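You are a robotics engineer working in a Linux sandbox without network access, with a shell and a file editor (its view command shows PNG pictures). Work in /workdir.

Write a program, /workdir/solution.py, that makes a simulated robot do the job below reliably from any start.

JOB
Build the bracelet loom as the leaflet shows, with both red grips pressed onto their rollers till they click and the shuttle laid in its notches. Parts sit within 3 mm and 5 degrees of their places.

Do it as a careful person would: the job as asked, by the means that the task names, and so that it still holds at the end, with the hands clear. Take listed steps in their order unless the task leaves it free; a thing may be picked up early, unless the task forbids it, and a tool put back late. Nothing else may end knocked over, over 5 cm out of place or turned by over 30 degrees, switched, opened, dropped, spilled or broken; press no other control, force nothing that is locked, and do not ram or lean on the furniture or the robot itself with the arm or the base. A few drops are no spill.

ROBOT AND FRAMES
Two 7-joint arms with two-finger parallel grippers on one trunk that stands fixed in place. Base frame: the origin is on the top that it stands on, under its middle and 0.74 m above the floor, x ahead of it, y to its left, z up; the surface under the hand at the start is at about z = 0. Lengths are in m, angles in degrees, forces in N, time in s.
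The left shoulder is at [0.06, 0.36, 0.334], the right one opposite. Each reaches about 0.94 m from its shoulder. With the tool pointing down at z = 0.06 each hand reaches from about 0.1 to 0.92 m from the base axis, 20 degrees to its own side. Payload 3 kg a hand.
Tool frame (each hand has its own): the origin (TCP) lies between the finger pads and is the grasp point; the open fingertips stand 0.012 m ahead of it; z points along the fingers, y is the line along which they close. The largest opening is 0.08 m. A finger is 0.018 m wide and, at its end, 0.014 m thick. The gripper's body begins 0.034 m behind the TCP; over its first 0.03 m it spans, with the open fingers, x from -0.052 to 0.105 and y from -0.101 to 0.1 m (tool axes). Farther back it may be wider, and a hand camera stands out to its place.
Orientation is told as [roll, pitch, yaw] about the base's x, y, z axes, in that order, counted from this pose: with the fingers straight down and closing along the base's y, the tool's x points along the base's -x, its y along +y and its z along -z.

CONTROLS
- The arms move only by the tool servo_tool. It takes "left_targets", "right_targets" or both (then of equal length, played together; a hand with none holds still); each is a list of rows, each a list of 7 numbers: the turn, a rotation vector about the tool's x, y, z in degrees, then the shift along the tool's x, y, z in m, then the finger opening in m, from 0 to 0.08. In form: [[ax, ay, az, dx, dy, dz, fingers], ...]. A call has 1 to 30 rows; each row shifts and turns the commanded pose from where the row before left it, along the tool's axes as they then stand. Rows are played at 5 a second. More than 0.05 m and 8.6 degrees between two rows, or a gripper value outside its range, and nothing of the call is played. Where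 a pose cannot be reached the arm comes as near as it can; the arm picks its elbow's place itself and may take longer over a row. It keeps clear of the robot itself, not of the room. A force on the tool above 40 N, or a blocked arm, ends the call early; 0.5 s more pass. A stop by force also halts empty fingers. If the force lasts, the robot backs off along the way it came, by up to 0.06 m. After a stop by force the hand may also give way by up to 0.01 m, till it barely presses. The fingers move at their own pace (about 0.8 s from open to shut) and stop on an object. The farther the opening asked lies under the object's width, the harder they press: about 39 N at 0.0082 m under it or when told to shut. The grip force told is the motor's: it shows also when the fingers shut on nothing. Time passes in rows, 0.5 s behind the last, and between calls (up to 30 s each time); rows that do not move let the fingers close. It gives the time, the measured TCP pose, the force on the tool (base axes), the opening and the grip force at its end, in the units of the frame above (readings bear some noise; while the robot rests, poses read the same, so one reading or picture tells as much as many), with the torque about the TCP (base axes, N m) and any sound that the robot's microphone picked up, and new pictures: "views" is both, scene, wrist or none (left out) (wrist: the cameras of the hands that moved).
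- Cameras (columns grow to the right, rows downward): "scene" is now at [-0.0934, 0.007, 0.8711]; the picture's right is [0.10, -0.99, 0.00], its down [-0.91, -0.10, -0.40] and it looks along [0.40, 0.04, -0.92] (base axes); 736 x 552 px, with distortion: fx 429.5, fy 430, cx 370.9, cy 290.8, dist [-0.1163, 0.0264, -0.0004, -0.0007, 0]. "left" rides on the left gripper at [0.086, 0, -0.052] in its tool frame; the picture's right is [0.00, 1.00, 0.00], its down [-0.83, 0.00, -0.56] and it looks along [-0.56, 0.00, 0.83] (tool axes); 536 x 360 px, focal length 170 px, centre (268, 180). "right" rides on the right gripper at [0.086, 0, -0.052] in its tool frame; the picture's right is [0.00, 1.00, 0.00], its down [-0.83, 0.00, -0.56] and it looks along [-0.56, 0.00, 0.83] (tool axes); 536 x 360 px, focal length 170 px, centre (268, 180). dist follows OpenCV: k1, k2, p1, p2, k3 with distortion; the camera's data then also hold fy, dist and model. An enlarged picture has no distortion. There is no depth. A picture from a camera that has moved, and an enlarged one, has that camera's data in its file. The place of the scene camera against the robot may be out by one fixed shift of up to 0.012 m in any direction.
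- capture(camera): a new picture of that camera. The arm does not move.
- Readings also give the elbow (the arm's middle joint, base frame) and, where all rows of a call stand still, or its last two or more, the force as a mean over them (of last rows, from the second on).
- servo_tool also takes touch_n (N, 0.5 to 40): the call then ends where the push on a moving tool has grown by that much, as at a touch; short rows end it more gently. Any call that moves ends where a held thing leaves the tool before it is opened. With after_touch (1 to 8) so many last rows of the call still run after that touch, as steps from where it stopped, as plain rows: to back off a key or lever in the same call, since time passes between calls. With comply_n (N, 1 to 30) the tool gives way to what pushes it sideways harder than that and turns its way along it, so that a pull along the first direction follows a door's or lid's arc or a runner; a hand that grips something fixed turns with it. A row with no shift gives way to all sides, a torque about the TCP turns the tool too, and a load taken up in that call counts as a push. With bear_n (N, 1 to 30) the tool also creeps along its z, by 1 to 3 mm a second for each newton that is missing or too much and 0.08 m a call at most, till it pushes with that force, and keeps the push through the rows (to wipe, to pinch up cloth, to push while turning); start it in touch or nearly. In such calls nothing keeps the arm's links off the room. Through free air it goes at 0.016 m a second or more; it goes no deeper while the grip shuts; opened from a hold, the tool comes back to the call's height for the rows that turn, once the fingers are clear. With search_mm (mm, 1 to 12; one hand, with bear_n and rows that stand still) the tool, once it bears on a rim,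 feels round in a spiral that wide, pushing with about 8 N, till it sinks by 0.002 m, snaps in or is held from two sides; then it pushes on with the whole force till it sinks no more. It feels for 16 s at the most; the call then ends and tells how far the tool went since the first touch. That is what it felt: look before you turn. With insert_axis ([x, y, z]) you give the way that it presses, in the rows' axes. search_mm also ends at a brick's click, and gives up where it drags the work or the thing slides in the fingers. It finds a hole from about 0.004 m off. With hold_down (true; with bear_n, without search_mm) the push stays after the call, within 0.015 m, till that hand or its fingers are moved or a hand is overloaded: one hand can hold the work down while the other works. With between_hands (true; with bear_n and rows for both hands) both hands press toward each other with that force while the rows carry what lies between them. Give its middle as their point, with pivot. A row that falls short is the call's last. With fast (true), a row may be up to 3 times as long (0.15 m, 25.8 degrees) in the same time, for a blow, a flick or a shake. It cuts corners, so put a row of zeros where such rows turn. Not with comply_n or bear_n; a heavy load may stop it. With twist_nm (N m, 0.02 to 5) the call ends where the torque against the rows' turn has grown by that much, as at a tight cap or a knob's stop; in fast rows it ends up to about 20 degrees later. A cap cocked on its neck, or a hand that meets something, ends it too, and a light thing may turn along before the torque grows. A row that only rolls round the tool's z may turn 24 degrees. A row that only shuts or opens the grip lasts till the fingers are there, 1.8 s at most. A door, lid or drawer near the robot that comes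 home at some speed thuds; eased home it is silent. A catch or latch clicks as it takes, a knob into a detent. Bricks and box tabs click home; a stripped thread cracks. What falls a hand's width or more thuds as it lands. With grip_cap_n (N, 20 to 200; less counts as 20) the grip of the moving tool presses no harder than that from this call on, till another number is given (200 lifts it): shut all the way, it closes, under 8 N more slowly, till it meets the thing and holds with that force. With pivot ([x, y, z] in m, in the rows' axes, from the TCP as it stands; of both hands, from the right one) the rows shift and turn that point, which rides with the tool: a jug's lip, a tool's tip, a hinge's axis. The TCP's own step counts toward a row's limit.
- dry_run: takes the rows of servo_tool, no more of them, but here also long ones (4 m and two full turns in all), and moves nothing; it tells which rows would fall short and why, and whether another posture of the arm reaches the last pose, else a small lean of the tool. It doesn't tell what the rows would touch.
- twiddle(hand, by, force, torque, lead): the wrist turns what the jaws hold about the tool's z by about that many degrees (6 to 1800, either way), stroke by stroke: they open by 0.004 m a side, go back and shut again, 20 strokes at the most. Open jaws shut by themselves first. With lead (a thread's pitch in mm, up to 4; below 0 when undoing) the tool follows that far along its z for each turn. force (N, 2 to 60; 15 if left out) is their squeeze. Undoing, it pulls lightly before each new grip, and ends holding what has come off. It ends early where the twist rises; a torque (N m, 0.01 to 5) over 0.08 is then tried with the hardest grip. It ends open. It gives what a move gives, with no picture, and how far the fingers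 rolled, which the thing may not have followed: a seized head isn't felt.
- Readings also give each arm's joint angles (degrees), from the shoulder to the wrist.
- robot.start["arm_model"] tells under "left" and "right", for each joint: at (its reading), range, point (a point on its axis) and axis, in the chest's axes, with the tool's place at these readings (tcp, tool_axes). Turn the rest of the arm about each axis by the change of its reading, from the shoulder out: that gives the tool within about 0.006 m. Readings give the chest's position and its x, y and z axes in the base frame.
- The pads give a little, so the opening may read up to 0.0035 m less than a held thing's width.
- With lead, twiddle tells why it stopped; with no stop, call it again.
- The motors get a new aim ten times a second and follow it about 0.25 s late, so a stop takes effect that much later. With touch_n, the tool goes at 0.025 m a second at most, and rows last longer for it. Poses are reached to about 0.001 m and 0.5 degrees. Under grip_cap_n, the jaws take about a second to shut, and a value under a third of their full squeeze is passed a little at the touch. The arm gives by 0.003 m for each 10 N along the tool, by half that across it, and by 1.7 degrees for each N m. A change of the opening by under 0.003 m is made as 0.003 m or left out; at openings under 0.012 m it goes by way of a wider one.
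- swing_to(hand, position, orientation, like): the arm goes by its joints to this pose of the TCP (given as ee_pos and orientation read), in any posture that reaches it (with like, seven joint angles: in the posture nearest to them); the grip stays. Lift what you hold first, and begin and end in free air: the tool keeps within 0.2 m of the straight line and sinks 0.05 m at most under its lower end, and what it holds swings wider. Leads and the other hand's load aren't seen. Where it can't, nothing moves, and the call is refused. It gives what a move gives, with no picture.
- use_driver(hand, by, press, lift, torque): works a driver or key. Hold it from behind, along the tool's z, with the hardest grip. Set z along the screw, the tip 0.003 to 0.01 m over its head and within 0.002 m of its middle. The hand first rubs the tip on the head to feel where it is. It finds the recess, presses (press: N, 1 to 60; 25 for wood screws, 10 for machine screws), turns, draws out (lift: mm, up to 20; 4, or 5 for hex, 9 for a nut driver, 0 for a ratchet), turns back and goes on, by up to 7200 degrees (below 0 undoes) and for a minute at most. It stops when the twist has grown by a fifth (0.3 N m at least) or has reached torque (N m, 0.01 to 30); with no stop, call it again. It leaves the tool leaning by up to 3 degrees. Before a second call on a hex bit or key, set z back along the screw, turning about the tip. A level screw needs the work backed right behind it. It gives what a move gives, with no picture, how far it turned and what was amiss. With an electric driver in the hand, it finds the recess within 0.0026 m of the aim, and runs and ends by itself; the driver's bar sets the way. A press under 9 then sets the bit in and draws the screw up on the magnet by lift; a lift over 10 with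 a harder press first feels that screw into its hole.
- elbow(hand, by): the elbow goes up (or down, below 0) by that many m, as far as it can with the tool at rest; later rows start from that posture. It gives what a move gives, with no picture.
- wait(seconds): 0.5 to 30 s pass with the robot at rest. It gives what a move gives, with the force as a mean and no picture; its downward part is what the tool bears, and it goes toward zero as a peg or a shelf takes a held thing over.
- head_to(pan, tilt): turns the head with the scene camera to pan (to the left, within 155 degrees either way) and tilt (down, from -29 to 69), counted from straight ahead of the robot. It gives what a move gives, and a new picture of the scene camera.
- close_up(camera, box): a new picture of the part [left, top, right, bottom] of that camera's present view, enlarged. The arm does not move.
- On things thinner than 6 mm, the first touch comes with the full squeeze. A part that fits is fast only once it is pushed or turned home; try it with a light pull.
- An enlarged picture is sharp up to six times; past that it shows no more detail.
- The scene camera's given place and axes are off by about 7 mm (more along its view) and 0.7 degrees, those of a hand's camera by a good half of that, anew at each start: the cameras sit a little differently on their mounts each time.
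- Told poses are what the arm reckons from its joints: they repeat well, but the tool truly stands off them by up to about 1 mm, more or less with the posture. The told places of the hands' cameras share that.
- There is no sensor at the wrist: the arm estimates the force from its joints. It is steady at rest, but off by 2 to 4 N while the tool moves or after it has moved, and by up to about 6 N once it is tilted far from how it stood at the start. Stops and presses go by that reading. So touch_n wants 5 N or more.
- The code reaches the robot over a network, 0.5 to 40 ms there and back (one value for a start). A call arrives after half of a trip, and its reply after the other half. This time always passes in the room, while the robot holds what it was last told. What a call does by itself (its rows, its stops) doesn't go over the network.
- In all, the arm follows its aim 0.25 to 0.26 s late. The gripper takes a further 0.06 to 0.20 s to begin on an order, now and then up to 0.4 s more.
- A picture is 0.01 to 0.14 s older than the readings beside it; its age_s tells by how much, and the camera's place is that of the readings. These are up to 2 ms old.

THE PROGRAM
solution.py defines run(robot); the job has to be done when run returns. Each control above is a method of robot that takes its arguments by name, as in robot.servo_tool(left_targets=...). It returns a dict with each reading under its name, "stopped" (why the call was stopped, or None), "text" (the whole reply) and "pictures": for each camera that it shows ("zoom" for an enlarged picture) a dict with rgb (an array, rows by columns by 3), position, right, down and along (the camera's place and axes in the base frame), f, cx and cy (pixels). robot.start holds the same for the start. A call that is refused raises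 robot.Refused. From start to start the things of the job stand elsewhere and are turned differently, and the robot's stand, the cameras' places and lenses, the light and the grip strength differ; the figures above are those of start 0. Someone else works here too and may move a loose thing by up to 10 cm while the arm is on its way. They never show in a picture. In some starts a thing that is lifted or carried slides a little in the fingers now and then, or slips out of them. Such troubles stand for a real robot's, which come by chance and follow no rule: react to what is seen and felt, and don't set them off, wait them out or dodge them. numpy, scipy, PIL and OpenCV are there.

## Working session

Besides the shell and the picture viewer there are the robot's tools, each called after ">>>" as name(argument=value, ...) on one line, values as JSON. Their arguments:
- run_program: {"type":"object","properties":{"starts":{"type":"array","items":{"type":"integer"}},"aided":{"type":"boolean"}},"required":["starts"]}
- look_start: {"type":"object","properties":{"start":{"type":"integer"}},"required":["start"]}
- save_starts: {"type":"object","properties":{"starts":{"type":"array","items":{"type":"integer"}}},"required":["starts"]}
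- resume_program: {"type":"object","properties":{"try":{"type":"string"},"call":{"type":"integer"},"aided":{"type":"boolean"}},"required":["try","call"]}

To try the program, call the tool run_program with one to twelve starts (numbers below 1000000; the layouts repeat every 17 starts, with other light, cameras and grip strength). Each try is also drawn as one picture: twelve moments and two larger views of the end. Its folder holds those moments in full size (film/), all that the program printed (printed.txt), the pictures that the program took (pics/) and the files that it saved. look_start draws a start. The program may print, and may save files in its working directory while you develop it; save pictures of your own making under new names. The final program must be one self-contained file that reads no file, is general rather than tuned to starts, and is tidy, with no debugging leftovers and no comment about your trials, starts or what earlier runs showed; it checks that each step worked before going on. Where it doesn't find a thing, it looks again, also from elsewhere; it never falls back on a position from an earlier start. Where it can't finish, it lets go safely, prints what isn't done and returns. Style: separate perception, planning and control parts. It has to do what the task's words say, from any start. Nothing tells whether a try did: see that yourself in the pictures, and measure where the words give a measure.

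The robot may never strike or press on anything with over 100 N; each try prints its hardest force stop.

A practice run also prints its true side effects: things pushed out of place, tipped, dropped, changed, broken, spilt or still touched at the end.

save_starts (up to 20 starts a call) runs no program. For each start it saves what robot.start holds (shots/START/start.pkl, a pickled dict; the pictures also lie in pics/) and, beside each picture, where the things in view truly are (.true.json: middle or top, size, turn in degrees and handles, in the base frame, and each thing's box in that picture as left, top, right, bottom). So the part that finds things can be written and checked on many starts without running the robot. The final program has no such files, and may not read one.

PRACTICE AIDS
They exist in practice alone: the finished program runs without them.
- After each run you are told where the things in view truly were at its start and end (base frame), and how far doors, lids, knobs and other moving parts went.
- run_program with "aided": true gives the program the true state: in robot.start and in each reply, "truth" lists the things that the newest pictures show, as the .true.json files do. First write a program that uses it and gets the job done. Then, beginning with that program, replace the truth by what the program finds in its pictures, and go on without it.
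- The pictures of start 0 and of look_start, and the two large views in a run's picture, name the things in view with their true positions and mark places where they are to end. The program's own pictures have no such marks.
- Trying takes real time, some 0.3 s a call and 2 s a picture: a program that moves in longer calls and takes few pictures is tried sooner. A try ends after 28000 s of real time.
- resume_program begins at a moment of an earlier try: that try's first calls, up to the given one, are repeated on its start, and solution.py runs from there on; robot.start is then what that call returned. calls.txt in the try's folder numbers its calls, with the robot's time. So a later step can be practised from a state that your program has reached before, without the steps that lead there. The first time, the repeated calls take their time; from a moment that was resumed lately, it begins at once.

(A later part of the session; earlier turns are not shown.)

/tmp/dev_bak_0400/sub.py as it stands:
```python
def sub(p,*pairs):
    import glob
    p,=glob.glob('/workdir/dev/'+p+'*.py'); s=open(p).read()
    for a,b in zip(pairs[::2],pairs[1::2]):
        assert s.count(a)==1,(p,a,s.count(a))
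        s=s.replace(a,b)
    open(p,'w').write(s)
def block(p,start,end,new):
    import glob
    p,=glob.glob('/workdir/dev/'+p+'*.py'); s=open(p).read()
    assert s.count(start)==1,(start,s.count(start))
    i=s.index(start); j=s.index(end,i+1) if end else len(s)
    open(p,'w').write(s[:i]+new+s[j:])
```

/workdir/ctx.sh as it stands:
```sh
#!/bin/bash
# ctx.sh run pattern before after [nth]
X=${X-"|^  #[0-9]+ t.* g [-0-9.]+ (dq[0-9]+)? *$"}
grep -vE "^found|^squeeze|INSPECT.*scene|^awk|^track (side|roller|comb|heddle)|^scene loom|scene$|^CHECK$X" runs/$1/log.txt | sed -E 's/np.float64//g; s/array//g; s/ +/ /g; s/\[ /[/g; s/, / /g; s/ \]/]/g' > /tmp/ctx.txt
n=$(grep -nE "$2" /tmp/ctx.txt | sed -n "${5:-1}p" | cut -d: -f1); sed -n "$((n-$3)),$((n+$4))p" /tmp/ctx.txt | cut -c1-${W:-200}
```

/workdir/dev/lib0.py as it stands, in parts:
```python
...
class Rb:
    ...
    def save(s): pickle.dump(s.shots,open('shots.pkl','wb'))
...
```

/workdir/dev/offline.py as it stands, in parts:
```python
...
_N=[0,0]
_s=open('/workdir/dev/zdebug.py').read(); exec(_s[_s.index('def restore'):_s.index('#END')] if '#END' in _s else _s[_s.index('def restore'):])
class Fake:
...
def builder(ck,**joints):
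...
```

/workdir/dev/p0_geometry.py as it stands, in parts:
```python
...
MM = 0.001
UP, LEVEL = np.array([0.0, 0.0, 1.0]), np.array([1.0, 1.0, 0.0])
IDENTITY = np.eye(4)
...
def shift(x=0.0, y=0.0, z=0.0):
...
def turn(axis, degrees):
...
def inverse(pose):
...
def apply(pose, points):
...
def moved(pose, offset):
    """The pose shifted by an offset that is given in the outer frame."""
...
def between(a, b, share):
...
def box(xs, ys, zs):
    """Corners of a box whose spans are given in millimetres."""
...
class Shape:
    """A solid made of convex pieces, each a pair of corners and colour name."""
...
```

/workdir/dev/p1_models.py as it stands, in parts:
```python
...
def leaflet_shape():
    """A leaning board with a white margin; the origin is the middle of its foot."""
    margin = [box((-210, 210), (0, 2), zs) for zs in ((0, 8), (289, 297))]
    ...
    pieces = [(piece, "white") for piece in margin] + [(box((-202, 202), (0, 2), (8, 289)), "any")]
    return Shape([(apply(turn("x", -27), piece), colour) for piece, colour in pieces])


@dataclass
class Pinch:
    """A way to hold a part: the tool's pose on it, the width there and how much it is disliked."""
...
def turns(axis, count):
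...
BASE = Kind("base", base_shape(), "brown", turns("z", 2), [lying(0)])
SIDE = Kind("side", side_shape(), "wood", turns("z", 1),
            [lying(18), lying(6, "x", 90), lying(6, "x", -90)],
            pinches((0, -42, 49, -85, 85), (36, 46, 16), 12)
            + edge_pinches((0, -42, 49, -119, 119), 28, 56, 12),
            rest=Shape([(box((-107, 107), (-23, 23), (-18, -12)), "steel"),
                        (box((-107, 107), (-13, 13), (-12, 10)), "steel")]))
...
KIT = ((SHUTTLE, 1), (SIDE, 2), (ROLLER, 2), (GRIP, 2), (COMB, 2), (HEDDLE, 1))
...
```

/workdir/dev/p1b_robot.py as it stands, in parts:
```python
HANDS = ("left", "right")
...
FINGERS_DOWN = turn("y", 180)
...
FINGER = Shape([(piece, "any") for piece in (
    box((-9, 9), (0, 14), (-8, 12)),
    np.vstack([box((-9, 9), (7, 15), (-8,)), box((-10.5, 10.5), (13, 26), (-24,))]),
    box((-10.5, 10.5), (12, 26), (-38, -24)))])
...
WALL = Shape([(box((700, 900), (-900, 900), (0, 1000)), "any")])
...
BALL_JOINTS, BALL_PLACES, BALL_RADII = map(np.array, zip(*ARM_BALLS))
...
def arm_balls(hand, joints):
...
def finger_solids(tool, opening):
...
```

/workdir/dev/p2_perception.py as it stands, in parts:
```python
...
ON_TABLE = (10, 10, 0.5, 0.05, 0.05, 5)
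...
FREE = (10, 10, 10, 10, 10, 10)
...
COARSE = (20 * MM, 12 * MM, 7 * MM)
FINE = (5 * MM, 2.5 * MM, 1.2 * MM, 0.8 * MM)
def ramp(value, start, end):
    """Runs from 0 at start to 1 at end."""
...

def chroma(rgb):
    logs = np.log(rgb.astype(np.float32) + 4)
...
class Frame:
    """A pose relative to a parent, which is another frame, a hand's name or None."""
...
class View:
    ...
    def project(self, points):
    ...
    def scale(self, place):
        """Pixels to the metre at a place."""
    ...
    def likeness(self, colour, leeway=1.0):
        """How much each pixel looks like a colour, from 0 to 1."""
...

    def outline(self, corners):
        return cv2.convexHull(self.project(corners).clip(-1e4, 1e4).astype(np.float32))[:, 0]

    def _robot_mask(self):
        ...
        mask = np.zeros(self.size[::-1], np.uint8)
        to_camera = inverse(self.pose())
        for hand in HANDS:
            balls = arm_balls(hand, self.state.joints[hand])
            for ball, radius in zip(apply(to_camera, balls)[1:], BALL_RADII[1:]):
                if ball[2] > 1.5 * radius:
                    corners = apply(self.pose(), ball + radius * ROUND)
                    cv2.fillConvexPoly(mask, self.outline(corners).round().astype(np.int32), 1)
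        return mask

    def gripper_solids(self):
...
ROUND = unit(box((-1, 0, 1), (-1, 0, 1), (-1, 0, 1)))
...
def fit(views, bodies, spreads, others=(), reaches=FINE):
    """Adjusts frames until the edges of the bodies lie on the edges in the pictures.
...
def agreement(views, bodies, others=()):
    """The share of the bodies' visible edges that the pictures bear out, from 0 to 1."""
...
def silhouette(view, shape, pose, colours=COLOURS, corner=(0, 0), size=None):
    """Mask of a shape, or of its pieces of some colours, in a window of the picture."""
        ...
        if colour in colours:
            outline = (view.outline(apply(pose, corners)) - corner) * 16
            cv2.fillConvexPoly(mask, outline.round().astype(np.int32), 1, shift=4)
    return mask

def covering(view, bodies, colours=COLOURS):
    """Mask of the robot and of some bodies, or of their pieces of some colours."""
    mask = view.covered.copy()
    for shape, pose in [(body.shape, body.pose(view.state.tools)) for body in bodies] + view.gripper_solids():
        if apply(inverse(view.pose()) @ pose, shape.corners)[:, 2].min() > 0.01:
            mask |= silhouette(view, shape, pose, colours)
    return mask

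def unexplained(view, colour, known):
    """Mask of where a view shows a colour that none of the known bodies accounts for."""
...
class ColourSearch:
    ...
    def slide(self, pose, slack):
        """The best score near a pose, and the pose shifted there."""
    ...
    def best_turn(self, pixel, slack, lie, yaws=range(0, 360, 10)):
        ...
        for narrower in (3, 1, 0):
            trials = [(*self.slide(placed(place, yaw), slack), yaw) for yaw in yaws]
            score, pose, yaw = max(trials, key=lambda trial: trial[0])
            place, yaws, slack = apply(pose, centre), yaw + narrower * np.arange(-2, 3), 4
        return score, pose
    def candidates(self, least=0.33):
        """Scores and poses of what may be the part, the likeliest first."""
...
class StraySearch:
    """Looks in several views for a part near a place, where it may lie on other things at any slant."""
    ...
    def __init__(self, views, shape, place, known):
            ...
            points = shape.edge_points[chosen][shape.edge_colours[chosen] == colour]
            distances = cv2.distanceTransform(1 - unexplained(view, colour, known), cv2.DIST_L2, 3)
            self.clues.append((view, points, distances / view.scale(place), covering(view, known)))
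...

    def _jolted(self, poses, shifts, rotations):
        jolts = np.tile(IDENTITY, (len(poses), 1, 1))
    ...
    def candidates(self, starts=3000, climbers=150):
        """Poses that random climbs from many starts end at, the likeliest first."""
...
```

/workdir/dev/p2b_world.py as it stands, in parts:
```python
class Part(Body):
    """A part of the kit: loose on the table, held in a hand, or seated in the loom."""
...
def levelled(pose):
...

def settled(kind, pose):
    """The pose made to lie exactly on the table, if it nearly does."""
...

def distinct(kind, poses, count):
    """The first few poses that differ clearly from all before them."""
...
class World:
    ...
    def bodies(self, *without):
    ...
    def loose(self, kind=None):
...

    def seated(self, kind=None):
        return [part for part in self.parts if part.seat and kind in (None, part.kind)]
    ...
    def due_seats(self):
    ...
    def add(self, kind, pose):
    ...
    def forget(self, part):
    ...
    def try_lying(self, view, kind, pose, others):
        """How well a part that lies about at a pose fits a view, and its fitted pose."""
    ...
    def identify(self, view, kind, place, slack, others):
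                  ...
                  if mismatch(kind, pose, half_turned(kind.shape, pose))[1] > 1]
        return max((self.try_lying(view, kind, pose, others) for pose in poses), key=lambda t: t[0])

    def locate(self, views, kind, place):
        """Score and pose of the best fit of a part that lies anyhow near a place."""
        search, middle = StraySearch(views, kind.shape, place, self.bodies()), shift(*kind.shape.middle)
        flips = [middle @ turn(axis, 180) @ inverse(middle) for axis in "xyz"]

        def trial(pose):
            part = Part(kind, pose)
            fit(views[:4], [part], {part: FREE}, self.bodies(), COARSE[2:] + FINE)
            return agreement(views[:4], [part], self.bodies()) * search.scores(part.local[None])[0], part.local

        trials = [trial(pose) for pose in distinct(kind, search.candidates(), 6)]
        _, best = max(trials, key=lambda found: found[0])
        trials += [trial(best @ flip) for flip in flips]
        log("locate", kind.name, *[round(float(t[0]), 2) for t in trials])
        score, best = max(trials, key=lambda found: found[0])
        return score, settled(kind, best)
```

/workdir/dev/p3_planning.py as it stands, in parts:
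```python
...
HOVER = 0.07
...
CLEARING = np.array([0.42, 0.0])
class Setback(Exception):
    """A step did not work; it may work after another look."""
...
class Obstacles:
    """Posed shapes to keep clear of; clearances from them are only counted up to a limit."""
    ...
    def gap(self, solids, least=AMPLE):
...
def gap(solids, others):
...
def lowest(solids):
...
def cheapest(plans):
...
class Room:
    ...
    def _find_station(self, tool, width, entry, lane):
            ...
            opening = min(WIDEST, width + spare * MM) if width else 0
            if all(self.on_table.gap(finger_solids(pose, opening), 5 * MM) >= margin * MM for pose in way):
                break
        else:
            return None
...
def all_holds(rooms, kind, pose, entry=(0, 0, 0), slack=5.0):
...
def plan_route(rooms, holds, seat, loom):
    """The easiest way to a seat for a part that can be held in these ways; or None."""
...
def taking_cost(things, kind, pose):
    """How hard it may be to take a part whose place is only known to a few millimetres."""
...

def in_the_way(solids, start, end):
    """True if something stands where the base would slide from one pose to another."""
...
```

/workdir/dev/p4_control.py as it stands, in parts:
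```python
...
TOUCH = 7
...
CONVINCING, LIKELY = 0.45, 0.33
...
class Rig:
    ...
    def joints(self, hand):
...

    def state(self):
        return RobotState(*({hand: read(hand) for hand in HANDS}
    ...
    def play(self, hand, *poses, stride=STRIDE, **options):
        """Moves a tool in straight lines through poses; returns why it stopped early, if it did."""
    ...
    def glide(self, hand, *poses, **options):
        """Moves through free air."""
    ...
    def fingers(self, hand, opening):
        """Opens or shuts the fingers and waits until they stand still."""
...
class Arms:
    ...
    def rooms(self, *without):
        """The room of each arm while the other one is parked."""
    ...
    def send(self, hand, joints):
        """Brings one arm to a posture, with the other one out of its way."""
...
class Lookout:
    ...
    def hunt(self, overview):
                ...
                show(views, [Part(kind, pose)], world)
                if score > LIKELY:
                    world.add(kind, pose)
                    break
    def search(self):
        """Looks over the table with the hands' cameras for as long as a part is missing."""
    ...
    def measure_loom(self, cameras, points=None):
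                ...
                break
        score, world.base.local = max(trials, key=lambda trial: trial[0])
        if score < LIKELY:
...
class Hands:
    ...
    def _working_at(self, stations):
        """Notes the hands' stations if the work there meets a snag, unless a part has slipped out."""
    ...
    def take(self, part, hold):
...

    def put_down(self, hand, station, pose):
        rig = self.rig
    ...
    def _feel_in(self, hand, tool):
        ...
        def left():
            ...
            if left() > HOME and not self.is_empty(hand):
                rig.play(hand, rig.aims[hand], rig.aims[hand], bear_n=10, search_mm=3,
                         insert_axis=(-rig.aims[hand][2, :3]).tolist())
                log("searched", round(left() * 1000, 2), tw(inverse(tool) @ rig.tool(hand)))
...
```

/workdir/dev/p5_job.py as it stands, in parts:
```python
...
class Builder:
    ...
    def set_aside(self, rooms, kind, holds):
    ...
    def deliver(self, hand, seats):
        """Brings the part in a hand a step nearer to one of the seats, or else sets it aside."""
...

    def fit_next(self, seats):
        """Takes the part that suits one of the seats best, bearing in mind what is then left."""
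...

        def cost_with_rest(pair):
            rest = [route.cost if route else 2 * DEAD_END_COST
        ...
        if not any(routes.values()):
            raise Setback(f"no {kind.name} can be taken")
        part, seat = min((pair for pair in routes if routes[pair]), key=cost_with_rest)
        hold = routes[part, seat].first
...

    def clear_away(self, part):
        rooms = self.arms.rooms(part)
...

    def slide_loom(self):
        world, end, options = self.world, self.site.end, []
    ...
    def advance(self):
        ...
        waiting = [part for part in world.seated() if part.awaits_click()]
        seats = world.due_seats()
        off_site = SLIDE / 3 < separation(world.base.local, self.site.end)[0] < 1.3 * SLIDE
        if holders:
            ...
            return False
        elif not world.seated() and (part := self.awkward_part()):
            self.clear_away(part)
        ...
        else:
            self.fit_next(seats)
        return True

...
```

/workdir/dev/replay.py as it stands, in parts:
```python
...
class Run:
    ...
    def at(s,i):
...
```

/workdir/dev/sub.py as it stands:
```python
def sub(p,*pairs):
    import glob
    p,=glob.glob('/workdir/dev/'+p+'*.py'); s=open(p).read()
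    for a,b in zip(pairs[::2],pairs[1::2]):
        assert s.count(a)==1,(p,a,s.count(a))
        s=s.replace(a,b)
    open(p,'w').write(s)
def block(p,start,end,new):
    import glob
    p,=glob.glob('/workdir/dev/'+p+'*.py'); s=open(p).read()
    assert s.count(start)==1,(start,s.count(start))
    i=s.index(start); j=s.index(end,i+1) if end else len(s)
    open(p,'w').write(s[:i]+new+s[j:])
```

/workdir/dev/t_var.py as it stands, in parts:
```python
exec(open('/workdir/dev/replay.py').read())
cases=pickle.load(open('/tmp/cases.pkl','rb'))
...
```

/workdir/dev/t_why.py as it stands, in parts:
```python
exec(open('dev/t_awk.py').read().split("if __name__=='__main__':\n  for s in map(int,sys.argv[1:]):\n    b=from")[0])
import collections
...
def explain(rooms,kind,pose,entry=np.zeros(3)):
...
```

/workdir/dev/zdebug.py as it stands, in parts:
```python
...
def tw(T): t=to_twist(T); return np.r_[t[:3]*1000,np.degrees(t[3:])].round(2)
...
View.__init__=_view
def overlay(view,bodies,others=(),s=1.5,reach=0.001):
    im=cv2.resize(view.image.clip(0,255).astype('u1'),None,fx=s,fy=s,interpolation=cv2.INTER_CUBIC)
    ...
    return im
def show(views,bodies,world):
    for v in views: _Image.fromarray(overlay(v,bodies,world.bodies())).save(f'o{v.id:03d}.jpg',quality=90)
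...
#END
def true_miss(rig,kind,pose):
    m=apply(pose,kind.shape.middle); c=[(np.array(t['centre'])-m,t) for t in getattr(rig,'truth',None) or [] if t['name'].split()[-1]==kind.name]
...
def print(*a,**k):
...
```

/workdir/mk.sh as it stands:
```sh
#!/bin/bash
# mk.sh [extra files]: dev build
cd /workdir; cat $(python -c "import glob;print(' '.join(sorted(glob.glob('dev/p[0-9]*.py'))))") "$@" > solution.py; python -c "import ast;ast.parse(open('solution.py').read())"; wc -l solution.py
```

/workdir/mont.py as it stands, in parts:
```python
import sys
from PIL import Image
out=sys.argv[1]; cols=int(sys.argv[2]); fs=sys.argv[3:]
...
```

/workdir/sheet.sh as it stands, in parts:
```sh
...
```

```bash
cd /workdir && W=170 ./ctx.sh 027_start15 HUNTED 3 70 1 | grep -v "^ #.*view\|^scene\|^CHECK\|^locate"; ls runs/027_start15/o*.jpg | tr '\n' ' ' | sed 's/runs.027_start15.//g'
```

```text
HUNTED side 4 0.49 [417.73 214.31 15.44 22.15 -15.56 -79.09] [0.411 0.127 0.03] TRUEMISS [-3.8 -1. -2.4] z0.033 tilt39
===== back side left 5.0 lean 30
confirm side 0.51 [0.05 -1.36 0.63 -0. 0.04 0.09]
identified 0.46 [4.83 5.1 -12.57 3.31 96.29 -150.61]
confirm side 0.44 [-1.71 -0.63 0.22 0.02 -0.26 -0.56]
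identified 0.5 [25.2 6.41 -12.33 65.17 -2.36 1.2]
SETBACK the side is not where it was
HUNTED side 4 0.49 [417.9 213.67 16.29 22.61 -15.58 -79.11] [0.413 0.127 0.03] TRUEMISS [-3.8 -0.2 -3.2] z0.033 tilt39
===== back side left 4.8 lean 30
confirm side 0.53 [-1.03 -1.84 0.82 -0.01 0.1 0.22]
identified 0.44 [7.08 4.49 -13.16 64.83 -2.39 1.51]
confirm side 0.43 [-1.56 -1.15 0.47 -0. 0.02 0.03]
identified 0.5 [24.18 6.7 -13.4 64.84 -2.85 1.22]
SETBACK the side is not where it was
HUNTED side 4 0.49 [418.02 214.39 15.01 22.26 -16.29 -79.06] [0.41 0.127 0.03] TRUEMISS [-3.9 -1.2 -1.9] z0.033 tilt39
===== front side right 5.3 lean 30
confirm side 0.41 [-0.02 -0.67 0.31 -0. 0. 0.01]
identified 0.43 [11.34 6.42 -12.63 64.67 -1.94 0.93]
SETBACK the side is not where it was
HUNTED side 4 0.49 [417.6 213.86 15.64 22.1 -15.46 -79.14] [0.413 0.127 0.03] TRUEMISS [-3.7 -0.5 -2.6] z0.033 tilt39
===== front side right 4.7 lean 25
confirm side 0.5 [-0.92 -0.88 0.36 -0.01 0.14 0.3]
identified 0.38 [49.79 -44.2 11.87 -2.06 149.85 95.98]
confirm side 0.36 [-2.05 -1.89 0.78 0.01 -0.06 -0.13]
identified 0.48 [45.22 7.05 -11.94 3.79 96.49 -150.63]
SETBACK the side has been moved
===== front side right 0.6 lean 0
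confirm side 0.89 [0.49 -3.46 0. 0. 0. -0.05]
confirm side 0.95 [-0.43 0.09 0. 0. 0. -0.01]
 #199 t388.9 servo_tool right 2 {'touch_n': 7} [0.3573 0.3021 0.0653] [-0.2 0.1 99.9] F [0.7 0.1 1.3] M [0.0 -0.1 0.1] g 0.0342 STOP stopped in row 2 (right hand): touch 
SETBACK the right hand touched something on its way in
===== front side left 1.3 lean 15
confirm side 0.48 [0.39 1.52 0. 0. 0. 2.45]
identified 0.92 [0.64 -10.43 -0. -0. -0. -177.54]
SETBACK the side has been moved
===== front side left 1.5 lean 15
confirm side 0.94 [0.22 -0.19 0. 0. 0. -0.05]
confirm side 0.86 [0.09 -0.06 0. 0. 0. 0.08]
o022.jpg o024.jpg o041.jpg o042.jpg o043.jpg o046.jpg o047.jpg o048.jpg o049.jpg o051.jpg o052.jpg o055.jpg o056.jpg o057.jpg o058.jpg o060.jpg o061.jpg o064.jpg o065.jpg o066.jpg o067.jpg o069.jpg o072.jpg o073.jpg o074.jpg o075.jpg o077.jpg o078.jpg o081.jpg o082.jpg o085.jpg o088.jpg o089.jpg 
```

```bash
cd /workdir && R=runs/027_start15; ./sheet.sh 3 $R/o046.jpg $R/o047.jpg $R/o048.jpg $R/o049.jpg $R/o082.jpg $R/o089.jpg
```

```text
(no output)
```

View /tmp/a.png

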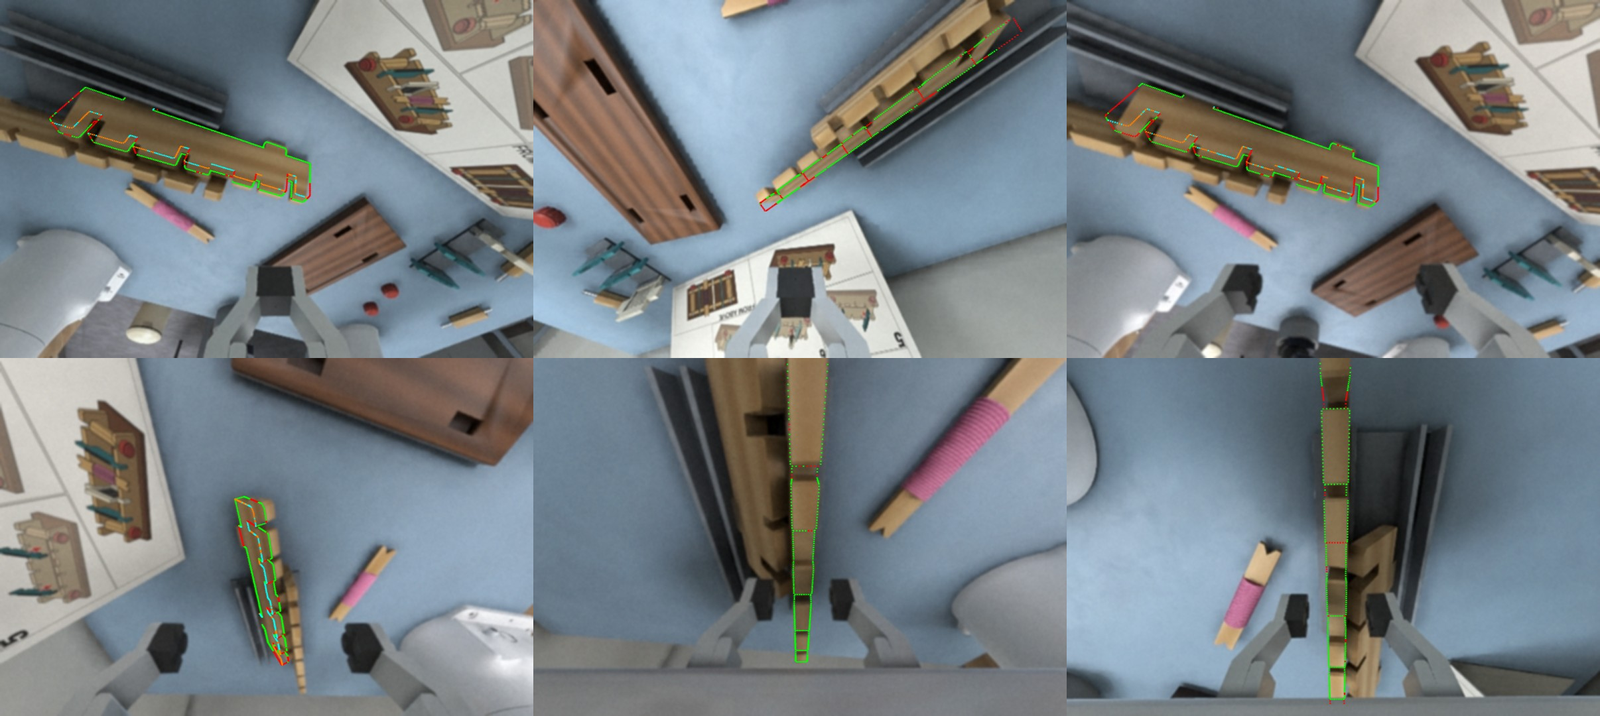

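```bash
cd /workdir && cat > /tmp/e7.py <<'EOF'
exec(open('dev/sub.py').read())
block('p2_','            distances = cv2.distanceTransform(1 - unexplained','    def _jolted(','''            masks = view.likeness(colour) > 0.5, unexplained(view, colour, known)
            distances = [cv2.distanceTransform(np.uint8(mask == 0), cv2.DIST_L2, 3) for mask in masks]
            self.clues.append((view, points, np.array(distances) / view.scale(place), covering(view, known)))

    def scores(self, poses, blur=3 * MM):
        """For each pose the share of the part that falls on its colour; what may be hidden counts less.

        A good deal of that colour has to be such as no known body accounts for.
        """
        borne_out = novel = 0.0
        for view, points, distances, covered in self.clues:
            placed = points @ poses[:, :3, :3].transpose(0, 2, 1) + poses[:, None, :3, 3]
            columns, rows = view.project(placed).clip(0, view.size - 1).round().astype(int).T
            on_colour, on_novel = ramp(distances[:, rows, columns], blur, 0)
            above_table = ramp(placed[..., 2].T, -blur, 0)
            borne_out += (np.maximum(on_colour, 0.35 * covered[rows, columns]) * above_table).sum(axis=0)
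            novel += on_novel.sum(axis=0)
        return borne_out / self.count * ramp(novel / self.count, 0, 0.4)

''')
block('p2b','        search, middle = StraySearch(',None,'''        search, middle = StraySearch(views, kind.shape, place, self.bodies()), shift(*kind.shape.middle)

        def trial(pose):
            part = Part(kind, pose)
            fit(views[:4], [part], {part: FREE}, self.bodies(), COARSE[2:] + FINE)
            return agreement(views[:4], [part], self.bodies()) * search.scores(part.local[None])[0], part.local

        score, best = best_of(map(trial, distinct(kind, search.candidates(), 6)))
        for angles in ((180,), (-14, 14), (180,), (-7, 7)):
            variants = [best @ middle @ turn(axis, angle) @ inverse(middle) for axis in "xyz" for angle in angles]
            log("locate", kind.name, round(score, 2))
            score, best = best_of([(score, best), *map(trial, variants)])
        return score, settled(kind, best)
''')
sub('p2b','return max((self.try_lying(view, kind, pose, others) for pose in poses), key=lambda t: t[0])','return best_of(self.try_lying(view, kind, pose, others) for pose in poses)')
sub('p2_','def chroma(rgb):','''def best_of(trials):
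    """Of some tuples that begin with a score, the one that scores most."""
    return max(trials, key=lambda trial: trial[0])


def chroma(rgb):''','''            trials = [(*self.slide(placed(place, yaw), slack), yaw) for yaw in yaws]
            score, pose, yaw = max(trials, key=lambda trial: trial[0])
''','''            score, pose, yaw = best_of((*self.slide(placed(place, yaw), slack), yaw) for yaw in yaws)
''')
sub('p4','score, world.base.local = max(trials, key=lambda trial: trial[0])','score, world.base.local = best_of(trials)')
EOF
python /tmp/e7.py; cat > dev/t_hunt.py <<'EOF'
exec(open('dev/replay.py').read())
import re,types
_z=open('dev/zdebug.py').read(); exec(_z[_z.index('def true_miss'):_z.index('_look0=')])
def log(*a):
    if a[0]=='locate': print(a[2],end=' ')
K={k.name:k for k,_ in KIT}
def cases(r):
    ids=[]
    for l in r.lines:
        w=l.split()
        if len(w)>2 and w[1]=='view': ids.append(int(w[2]))
        if l.startswith('HUNTED'): yield K[w[1]],ids[-int(w[2])-1:],np.array(re.findall(r'\[([^]]*)\]',l)[1].split(),float),l
if __name__=='__main__':
  for name in sys.argv[1:]:
    name,_,sel=name.partition(':'); r=Run(name)
    for n,(k,ids,place,l) in enumerate(cases(r)):
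        if sel and str(n) not in sel.split(','): continue
        w=r.at(ids[-1]); t=time.time(); print(name,n,k.name,len(ids),'was',l.split()[3],end=': ')
        s,T=w.locate([r.view(i) for i in ids],k,place)
        print('->',round(s,2),true_miss(types.SimpleNamespace(truth=r.W[ids[-1]][1]),k,T),'my tilt',round(np.degrees(np.arccos(T[2,2].clip(-1,1)))),f'{time.time()-t:.0f}s',flush=True)
EOF
python dev/t_hunt.py 027_start15:0,1 027_start11 027_start2 027_start16; cat dev/t_why.py
```

```text
027_start15 0 side 5 was 0.49: 0.47 0.8 0.8 0.8 -> 0.8 TRUEMISS [-0.3  0.2  0.4] z0.033 tilt39 my tilt 39 11s
027_start15 1 side 5 was 0.49: 0.76 0.79 0.79 0.79 -> 0.8 TRUEMISS [-0.1  0.2  0.2] z0.033 tilt39 my tilt 39 10s
027_start11 0 side 5 was 0.72: 0.72 0.72 0.73 0.73 -> 0.73 TRUEMISS [ 0.7 -0.3 -0.5] z0.009 tilt96 my tilt 95 10s
027_start2 0 side 5 was 0.76: 0.83 0.83 0.83 0.83 -> 0.83 TRUEMISS [ 0.2 -0.4 -0.1] z0.038 tilt2 my tilt 2 9s
027_start2 1 roller 5 was 0.76: 0.77 0.77 0.78 0.78 -> 0.78 TRUEMISS [ 1.3 -0.6 -0. ] z0.013 tilt90 my tilt 0 6s
027_start2 2 heddle 1 was 0.27: 0.12 0.12 0.22 0.22 -> 0.24 TRUEMISS [455.8 261.4 -32.2] z0.04 tilt7 my tilt 146 2s
027_start2 3 heddle 5 was 0.8: 0.41 0.47 0.47 0.47 -> 0.5 TRUEMISS [-146.6  -64.5  -58. ] z0.04 tilt7 my tilt 53 5s
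027_start2 4 shuttle 5 was 0.71: 0.79 0.79 0.79 0.79 -> 0.79 TRUEMISS [-0.7  0.7  0.4] z0.009 tilt0 my tilt 0 7s
027_start16 0 side 5 was 0.75: 0.86 0.86 0.86 0.86 -> 0.86 TRUEMISS [-0.2 -0.   0.9] z0.038 tilt2 my tilt 2 10s
027_start16 1 roller 5 was 0.74: 0.74 0.74 0.74 0.74 -> 0.75 TRUEMISS [ 1.8 -1.3 -0. ] z0.013 tilt90 my tilt 0 6s
027_start16 2 grip 5 was 0.78: 0.78 0.79 0.79 0.79 -> 0.79 TRUEMISS [0.1 0.4 0.5] z0.011 tilt0 my tilt 90 6s
027_start16 3 comb 5 was 0.78: 0.8 0.8 0.8 0.8 -> 0.8 TRUEMISS [ 0.3 -0.2  0. ] z0.022 tilt0 my tilt 0 6s
027_start16 4 heddle 5 was 0.62: 0.71 0.89 0.89 0.89 -> 0.9 TRUEMISS [ -50.8 -127.7  -89. ] z0.004 tilt90 my tilt 152 5s
027_start16 5 shuttle 5 was 0.74: 0.75 0.76 0.76 0.76 -> 0.76 TRUEMISS [-0.3 -0.7  0.4] z0.009 tilt0 my tilt 0 6s
exec(open('dev/t_awk.py').read().split("if __name__=='__main__':\n  for s in map(int,sys.argv[1:]):\n    b=from")[0])
import collections
def why(room,tool,width,entry=np.zeros(3)):
    way = [tool] + [moved(tool, entry + UP * HOVER * share) for share in (0, 0.3, 0.6, 1)]
    if lowest(gripper_solids(tool, width))<1.5*MM: return 'low'
    if not (discomfort(postures(room.hand, tool)) < 1e3).any(): return 'ik'
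    if gap([s for p in way for s in hand_solids(p)], room.things)<2*MM: return 'body'
    if not all(gap(finger_solids(p, width+.006), room.things) >= .5*MM for p in way): return 'fingers'
    q=postures(room.hand,tool); q=q[discomfort(q)<1e3]
    g=max(room.arm_gap(j,width+.02) for j in q[::5])
    if g<.008: return 'arm%d'%(round(g*100)*10)
    s=room.station(tool,width,tuple(entry))
    return 'ok' if s else 'hover'
def explain(rooms,kind,pose,entry=np.zeros(3)):
    for h in HANDS:
        print(' ',h,dict(collections.Counter(why(rooms[h],pose@g.pose,g.width,entry) for g in grasps_of(kind) if is_workable(pose@g.pose))))
if __name__=='__main__':
    b=from_layout(int(sys.argv[1]))
    for p in b.world.loose():
        if p.kind.name==sys.argv[2]: print(tw(p.local)); explain(b.arms.rooms(p),p.kind,p.local)
```

```bash
cd /workdir && cat > /tmp/t12.py <<'EOF'
import sys; sys.argv=['x']
exec(open('dev/t_hunt.py').read())
exec(_z[_z.index('def overlay'):_z.index('def show')])
from PIL import Image
out=[]
for name,n in (('027_start16',4),('027_start2',3)):
    r=Run(name); k,ids,place,l=list(cases(r))[n]; w=r.at(ids[-1]); V=[r.view(i) for i in ids]
    s,T=w.locate(V,k,place)
    for v in V[1:]:
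        im=overlay(v,[Part(k,T)],w.bodies(),s=1); m=unexplained(v,'white',w.bodies())>0; im[m]=im[m]*(1,.6,1)
        out.append(cv2.resize(im,(400,270)))
Image.fromarray(np.vstack([np.hstack(out[:4]),np.hstack(out[4:])])).save('/tmp/a.png')
EOF
python /tmp/t12.py
```

```text
0.71 0.89 0.89 0.89 0.41 0.47 0.47 0.47 
```

View /tmp/a.png

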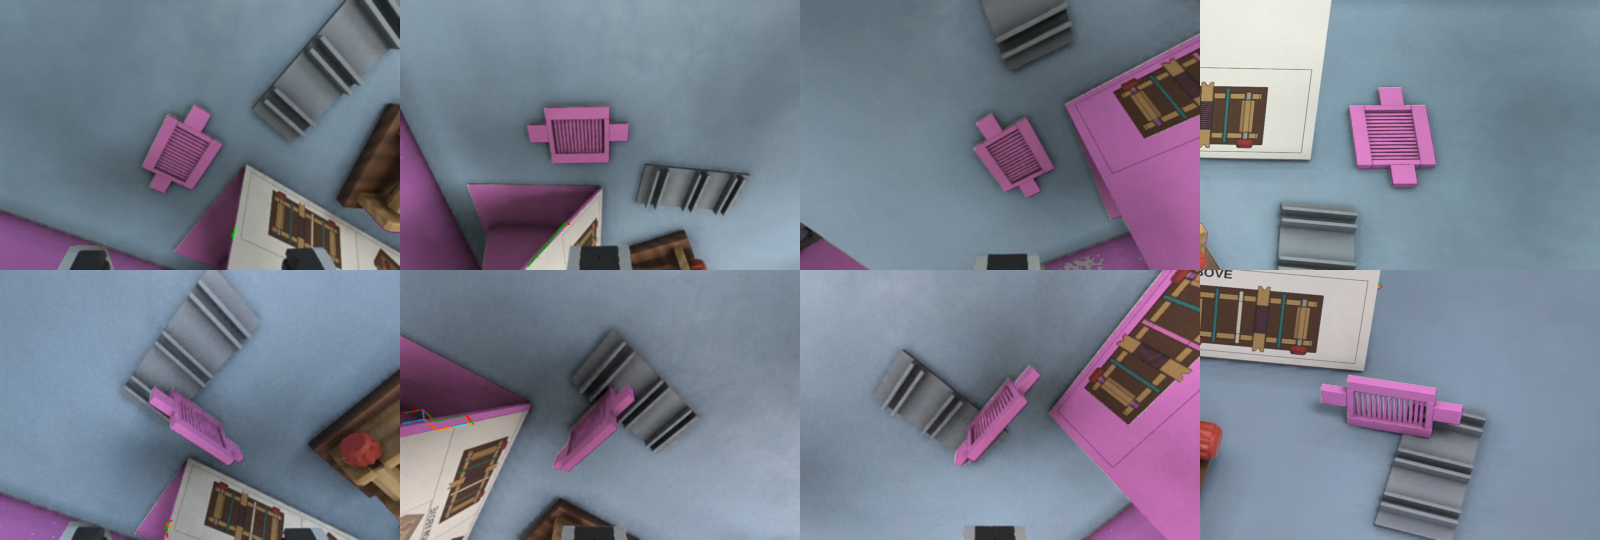

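```bash
cd /workdir && cat > /tmp/e8.py <<'EOF'
exec(open('dev/sub.py').read())
sub('p2_','''    def outline(self, corners):
        return cv2.convexHull(self.project(corners).clip(-1e4, 1e4).astype(np.float32))[:, 0]
''','''    def paint(self, mask, corners, origin=(0, 0)):
        """Fills in the outline of a convex piece, as far as it lies before the camera."""
        depths = apply(inverse(self.pose()), corners)[:, 2:] - 0.02
        ahead = depths[:, 0] > 0
        if ahead.any():
            shares = depths[ahead, None] / (depths[ahead, None] - depths[~ahead])
            cuts = corners[ahead, None] * (1 - shares) + corners[~ahead] * shares
            pixels = self.project(np.vstack([corners[ahead], cuts.reshape(-1, 3)])) - origin
            cv2.fillConvexPoly(mask, cv2.convexHull(np.int32(np.round(pixels * 16))), 1, shift=4)
''','''        to_camera = inverse(self.pose())
        for hand in HANDS:
            balls = arm_balls(hand, self.state.joints[hand])
            for ball, radius in zip(apply(to_camera, balls)[1:], BALL_RADII[1:]):
                if ball[2] > 1.5 * radius:
                    corners = apply(self.pose(), ball + radius * ROUND)
                    cv2.fillConvexPoly(mask, self.outline(corners).round().astype(np.int32), 1)
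''','''        for hand in HANDS:
            balls = apply(inverse(self.pose()), arm_balls(hand, self.state.joints[hand]))
            for ball, radius in zip(balls[1:], BALL_RADII[1:]):
                if ball[2] > 1.5 * radius:
                    self.paint(mask, apply(self.pose(), ball + radius * ROUND))
''','''            outline = (view.outline(apply(pose, corners)) - corner) * 16
            cv2.fillConvexPoly(mask, outline.round().astype(np.int32), 1, shift=4)
''','''            view.paint(mask, apply(pose, corners), corner)
''','''    """Mask of the robot and of some bodies, or of their pieces of some colours."""
    mask = view.covered.copy()
    for shape, pose in [(body.shape, body.pose(view.state.tools)) for body in bodies] + view.gripper_solids():
        if apply(inverse(view.pose()) @ pose, shape.corners)[:, 2].min() > 0.01:
            mask |= silhouette(view, shape, pose, colours)
''','''    """Mask of the robot, the wall and some bodies, or their pieces of some colours."""
    mask, solids = view.covered.copy(), [(body.shape, body.pose(view.state.tools)) for body in bodies]
    for shape, pose in [*solids, *view.gripper_solids(), (WALL, IDENTITY)]:
        mask |= silhouette(view, shape, pose, colours)
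''','masks = view.likeness(colour) > 0.5, unexplained(view, colour, known)','''plain = view.likeness(colour) > 0.5 + covering(view, known, ["any"])
            masks = plain, unexplained(view, colour, known)''',
'''            columns, rows = view.project(placed).clip(0, view.size - 1).round().astype(int).T
            on_colour, on_novel = ramp(distances[:, rows, columns], blur, 0)
''','''            pixels = view.project(placed).round().astype(int)
            columns, rows = pixels.clip(0, view.size - 1).T
            beyond = np.abs(pixels.T - (columns, rows)).max(axis=0) / view.scale(self.place)
            on_colour, on_novel = ramp(distances[:, rows, columns] + beyond, blur, 0)
''')
sub('p1_','''    return Shape([(apply(turn("x", -27), piece), colour) for piece, colour in pieces])''','''    prop = np.vstack([box((-205, 205), (5, 135), (0,)), box((-205, 205), (135,), (255,))])
    return Shape([(apply(turn("x", -27), piece), colour) for piece, colour in pieces] + [(prop, "any")])''','A leaning board with','A propped-up board with')
EOF
python /tmp/e8.py;  python dev/t_hunt.py 027_start2:2,3 027_start16:3,4; cat > /tmp/t13.py <<'EOF'
import sys; a=sys.argv[1:]; sys.argv=['x']
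exec(open('dev/t_why.py').read().rsplit("if __name__",1)[0])
b=builder(a[0])
for p in b.world.loose():
    if p.kind.name==a[1]: print(tw(p.local)); explain(b.arms.rooms(p),p.kind,p.local)
EOF
python /tmp/t13.py runs/027_start2/ck678.pkl shuttle; python /tmp/t13.py runs/027_start11/ck164.pkl side; R=runs/027_start11; R2=runs/027_start2;  PX=1200 ./sheet.sh 2 $(ls $R/o*.jpg | sed -n 7p) $(ls $R2/o*.jpg | tail -1)
```

```text
027_start2 2 heddle 1 was 0.27: 0.25 0.31 0.33 0.34 -> 0.39 TRUEMISS [486.4 215.2 -16.7] z0.04 tilt7 my tilt 43 1s
027_start2 3 heddle 5 was 0.8: 0.8 0.83 0.83 0.83 -> 0.83 TRUEMISS [-0.6 -0.4  1.2] z0.04 tilt7 my tilt 7 6s
027_start16 3 comb 5 was 0.78: 0.8 0.8 0.8 0.8 -> 0.8 TRUEMISS [ 0.3 -0.2  0. ] z0.022 tilt0 my tilt 0 6s
027_start16 4 heddle 5 was 0.62: 0.64 0.65 0.66 0.66 -> 0.66 TRUEMISS [ 0.1  0.2 -0. ] z0.004 tilt90 my tilt 90 6s
[ 263.55  331.4     8.5    36.52 -166.99  -37.67]
  left {'low': 278}
  right {'low': 278}
[454.95 339.13  11.48 -66.2   82.81 -75.53]
  left {'low': 81, 'fingers': 8, 'arm10': 2}
  right {'low': 81, 'ik': 6, 'fingers': 2, 'arm10': 2}
```

View /tmp/a.png

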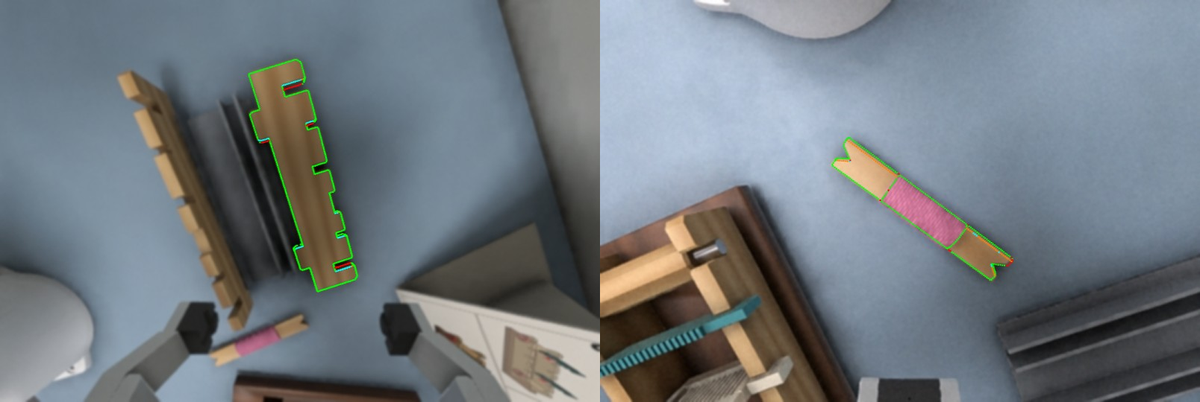

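```bash
cd /workdir && cat > /tmp/e9.py <<'EOF'
exec(open('dev/sub.py').read())
block('p2b','def settled(','def distinct(','''def displacement(shape, a, b):
    """How far any corner of a shape moves from one pose to another."""
    return np.linalg.norm(apply(a - b, shape.corners), axis=1).max()


def nearest_lie(kind, pose):
    """Of the poses in which a part lies right on the table, the one that is nearest to a pose."""
    lies = [lie @ twin for lie in kind.lies for twin in kind.twins]
    flats = [levelled(pose @ inverse(lie)) @ lie for lie in lies]
    return min(flats, key=lambda flat: displacement(kind.shape, flat, pose))


''')
block('p2b','        def trial(pose):\n            part = Part(kind, pose)',None,'''        def trial(pose, spread=FREE):
            footing = Frame(shift(*(pose @ middle)[:3, 3]))
            part = Part(kind, inverse(footing.local) @ pose, footing)
            fit(views[:4], [part], {footing: spread}, self.bodies(), COARSE[2:] + FINE)
            return agreement(views[:4], [part], self.bodies()) * search.scores(part.pose()[None])[0], part.pose()

        score, best = best_of(map(trial, distinct(kind, search.candidates(), 6)))
        for angles in ((180,), (-14, 14), (180,), (-7, 7)):
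            variants = [best @ middle @ turn(axis, angle) @ inverse(middle) for axis in "xyz" for angle in angles]
            log("locate", kind.name, round(score, 2))
            score, best = best_of([(score, best), *map(trial, variants)])
        flat_score, flat = trial(nearest_lie(kind, best), ON_TABLE)
        log("locate", kind.name, f"flat {flat_score:.2f} {displacement(kind.shape, flat, best):.4f}")
        if flat_score > score - 0.2 * ramp(displacement(kind.shape, flat, best), 12 * MM, 4 * MM):
            best = nearest_lie(kind, flat)
        return score, best
''')
block('p3','def in_the_way(','@dataclass\nclass Site','''def in_the_way(solids, start, end, shape=BASE.shape):
    """True if something stands where a shape would slide from one pose to another."""
    first, *later = ((shape, between(start, end, share)) for share in np.linspace(0, 1, 6))
    return any(gap(later, [solid]) < min(0.01, gap([first], [solid]) - MM) for solid in solids)


def bearing_tools(shape, pose):
    """Costs and poses of a tool whose shut fingertips are just above a part."""
    part, half_length = Obstacles([(shape, pose)]), (shape.high - shape.middle) * (1, 0, 0)
    for share, yaw, tilt in itertools.product((0, -0.4, 0.4, -0.8, 0.8), turns("z", 12), (0, -25, 25)):
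        place = apply(pose, shape.middle + share * half_length)
        tool = shift(*place) @ yaw @ FINGERS_DOWN @ turn("y", tilt) @ shift(z=-FINGER.high[2])
        while part.gap(gripper_solids(tool, 0), 2 * MM) < 2 * MM:
            tool = moved(tool, 2 * MM * UP)
        yield 3 * abs(share) + abs(tilt) / 25, tool


@dataclass
class Drag:
    """A level stroke over which shut fingertips draw a part along, and the station at its end."""
    hand: str
    station: Station
    stroke: np.ndarray
    cost: float


def plan_drag(rooms, kind, pose):
    """How to draw a part that cannot be gripped to where it can; or None."""
    things, strokes, start = rooms["left"].things, [], moved(pose, 3 * MM * UP)
    for way, length in itertools.product(turns("z", 12), (0.025, 0.05, 0.1)):
        stroke = length * (levelled(pose) @ way)[:3, 0]
        if not in_the_way(things, start, moved(start, stroke), kind.shape):
            end, flat = moved(pose, stroke), nearest_lie(kind, moved(pose, stroke))
            end = flat if gap([(kind.shape, flat)], things) > 0 else end
            detour = length + np.linalg.norm(end[:2, 3] - CLEARING) * 1.5
            strokes.append((taking_cost(things, kind, end) + 10 * detour, stroke))
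    tools = sorted(bearing_tools(kind.shape, pose), key=lambda option: option[0])
    for _, stroke in sorted(strokes, key=lambda option: option[0]):
        best = None
        for (cost, tool), room in itertools.product(tools, rooms.values()):
            station = (not best or cost < best.cost) and room.station(moved(tool, stroke), None, -stroke)
            best = cheapest([best, station and Drag(room.hand, station, stroke, cost + station.cost)])
        if best:
            return best
    return None


''')
sub('p4','    def put_down(self, hand, station, pose):','''    def drag(self, part, plan):
        """Bears on a part with shut fingertips and draws it along; it then has to be found again."""
        rig, hand, start = self.rig, plan.hand, moved(plan.station.tool, -plan.stroke)
        with self._working_at({hand: plan.station}):
            rig.fingers(hand, 0)
            self.arms.send(hand, plan.station.hover_joints)
            rig.glide(hand, moved(start, 0.02 * UP))
            self.world.forget(part)
            rig.play(hand, moved(start, -0.012 * UP), stride=2 * MM, touch_n=TOUCH)
            rig.play(hand, moved(rig.aims[hand], plan.stroke), stride=4 * MM, bear_n=TOUCH,
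                     insert_axis=rig.downward(hand), touch_n=3 * TOUCH)
            rig.glide(hand, moved(rig.aims[hand], HOVER * UP), stride=0.015)

    def put_down(self, hand, station, pose):''',
'''bear_n=10, search_mm=3,
                         insert_axis=(-rig.aims[hand][2, :3]).tolist())''','''bear_n=10, search_mm=3,
                         insert_axis=rig.downward(hand))''',
'    def state(self):','''    def downward(self, hand):
        """Straight down, in a tool's axes."""
        return (-self.aims[hand][2, :3]).tolist()

    def state(self):''',
'''                if score > LIKELY:
                    world.add(kind, pose)''','''                if score > CONVINCING + 0.15 * (not views):
                    world.add(kind, pose)''')
sub('p3','''            if all(self.on_table.gap(finger_solids(pose, opening), 5 * MM) >= margin * MM for pose in way):
                break
''','''            fingers = [solid for pose in way for solid in finger_solids(pose, opening)]
            if lowest(fingers[:2]) > 1.5 * MM and self.on_table.gap(fingers, 5 * MM) >= margin * MM:
                break
''')
sub('p2b','    def seated(self, kind=None):','''    def fallen_on_loom(self):
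        loom = [(body.shape, body.pose()) for body in (self.base, *self.seated())]
        return [part for part in self.loose() if gap([(part.shape, part.local)], loom) < 2 * MM]

    def seated(self, kind=None):''')
block('p5','    def fit_next(','        def cost_with_rest','''    def draw_out(self, parts):
        """Draws one of some parts that cannot be gripped into the open."""
        for part in parts:
            plan = plan_drag(self.arms.rooms(part), part.kind, part.local)
            if plan:
                log("===== drag", part.kind.name, plan.hand, round(plan.cost, 1), (plan.stroke * 1000).round())
                return self.hands.drag(part, plan)
        raise Setback("the part that is due cannot be got at" if parts else "the part that is due is not found")

    def fit_next(self, seats, parts):
        """Takes the part that suits one of the seats best, bearing in mind what is then left."""
        world, kind, routes = self.world, seats[0].kind, {}
        for part in parts:
            rooms = self.arms.rooms(part)
            holds = all_holds(rooms, kind, part.local)
            routes |= {(part, seat): plan_route(rooms, holds, seat, world.base.local) for seat in seats}

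''')
sub('p5','''            raise Setback(f"no {kind.name} can be taken")
''','''            return self.clear_away(*parts)
''','''            self.fit_next(seats)
''','''            self.fit_next(seats, world.uppermost(due))
''','''        seats = world.due_seats()
''','''        seats, fallen = world.due_seats(), world.fallen_on_loom()
        due = world.loose(seats[0].kind) if seats else []
''','''        elif not world.seated() and (part''','''        elif set(fallen) & set(due):
            self.fit_next(seats, set(fallen) & set(due))
        elif fallen:
            self.clear_away(*fallen)
        elif not world.seated() and (part''')
block('p5','    def clear_away(','    def slide_loom(','''    def clear_away(self, *parts):
        """Brings one of some parts out to a free spot, or failing that at least a little way."""
        for part in parts:
            rooms = self.arms.rooms(part)
            holds = all_holds(rooms, part.kind, part.local)
            if holds:
                route = self.set_aside(rooms, part.kind, holds)
                hold = route.first if route else cheapest(holds)
                log("===== clear", part.kind.name, hold.hand, bool(route))
                self.hands.take(part, hold)
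                return self.deliver(hold.hand, [])
        self.draw_out(parts)

''')
sub('p2b','    def fallen_on_loom(self):','''    def uppermost(self, parts):
        """Those of some loose parts that no other one leans on; one that lies askew leans on what it touches."""
        askew = [part for part in parts if not np.allclose(part.local, nearest_lie(part.kind, part.local), atol=MM)]
        return [part for part in parts if part in askew
                or gap([(part.shape, part.local)], [(other.shape, other.local) for other in askew]) > 4 * MM]

    def fallen_on_loom(self):''')
EOF
python /tmp/e9.py; ./mk.sh dev/zdebug.py dev/zdrop.py; python dev/t_hunt.py 027_start11 027_start2:4 027_start15:0; cat > /tmp/t14.py <<'EOF'
exec(open('dev/offline.py').read())
b=builder('runs/027_start11/ck164.pkl'); p=b.world.loose(SIDE)[0]; t=time.time()
d=plan_drag(b.arms.rooms(p),p.kind,p.local); print(d.hand,d.stroke,d.cost,tw(d.station.tool),time.time()-t)
EOF
python /tmp/t14.py
```

```text
2920 solution.py
027_start11 0 side 5 was 0.72: 0.72 0.72 0.73 0.73 flat 0.73 0.0041 -> 0.73 TRUEMISS [ 0.7 -0.3  3. ] z0.009 tilt96 my tilt 90 10s
027_start2 4 shuttle 5 was 0.71: 0.79 0.79 0.79 0.79 flat 0.76 0.0029 -> 0.79 TRUEMISS [-0.2 -0.5  0.4] z0.009 tilt0 my tilt 180 7s
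027_start15 0 side 5 was 0.49: 0.78 0.8 0.8 0.8 flat 0.04 0.0503 -> 0.8 TRUEMISS [-0.3  0.2  0.4] z0.033 tilt39 my tilt 39 10s
left [ 0.049 -0.011  0.   ] 0.02037215663445437 [525.1  323.34  31.47  46.59 173.87  -0.  ] 1.786522626876831
```

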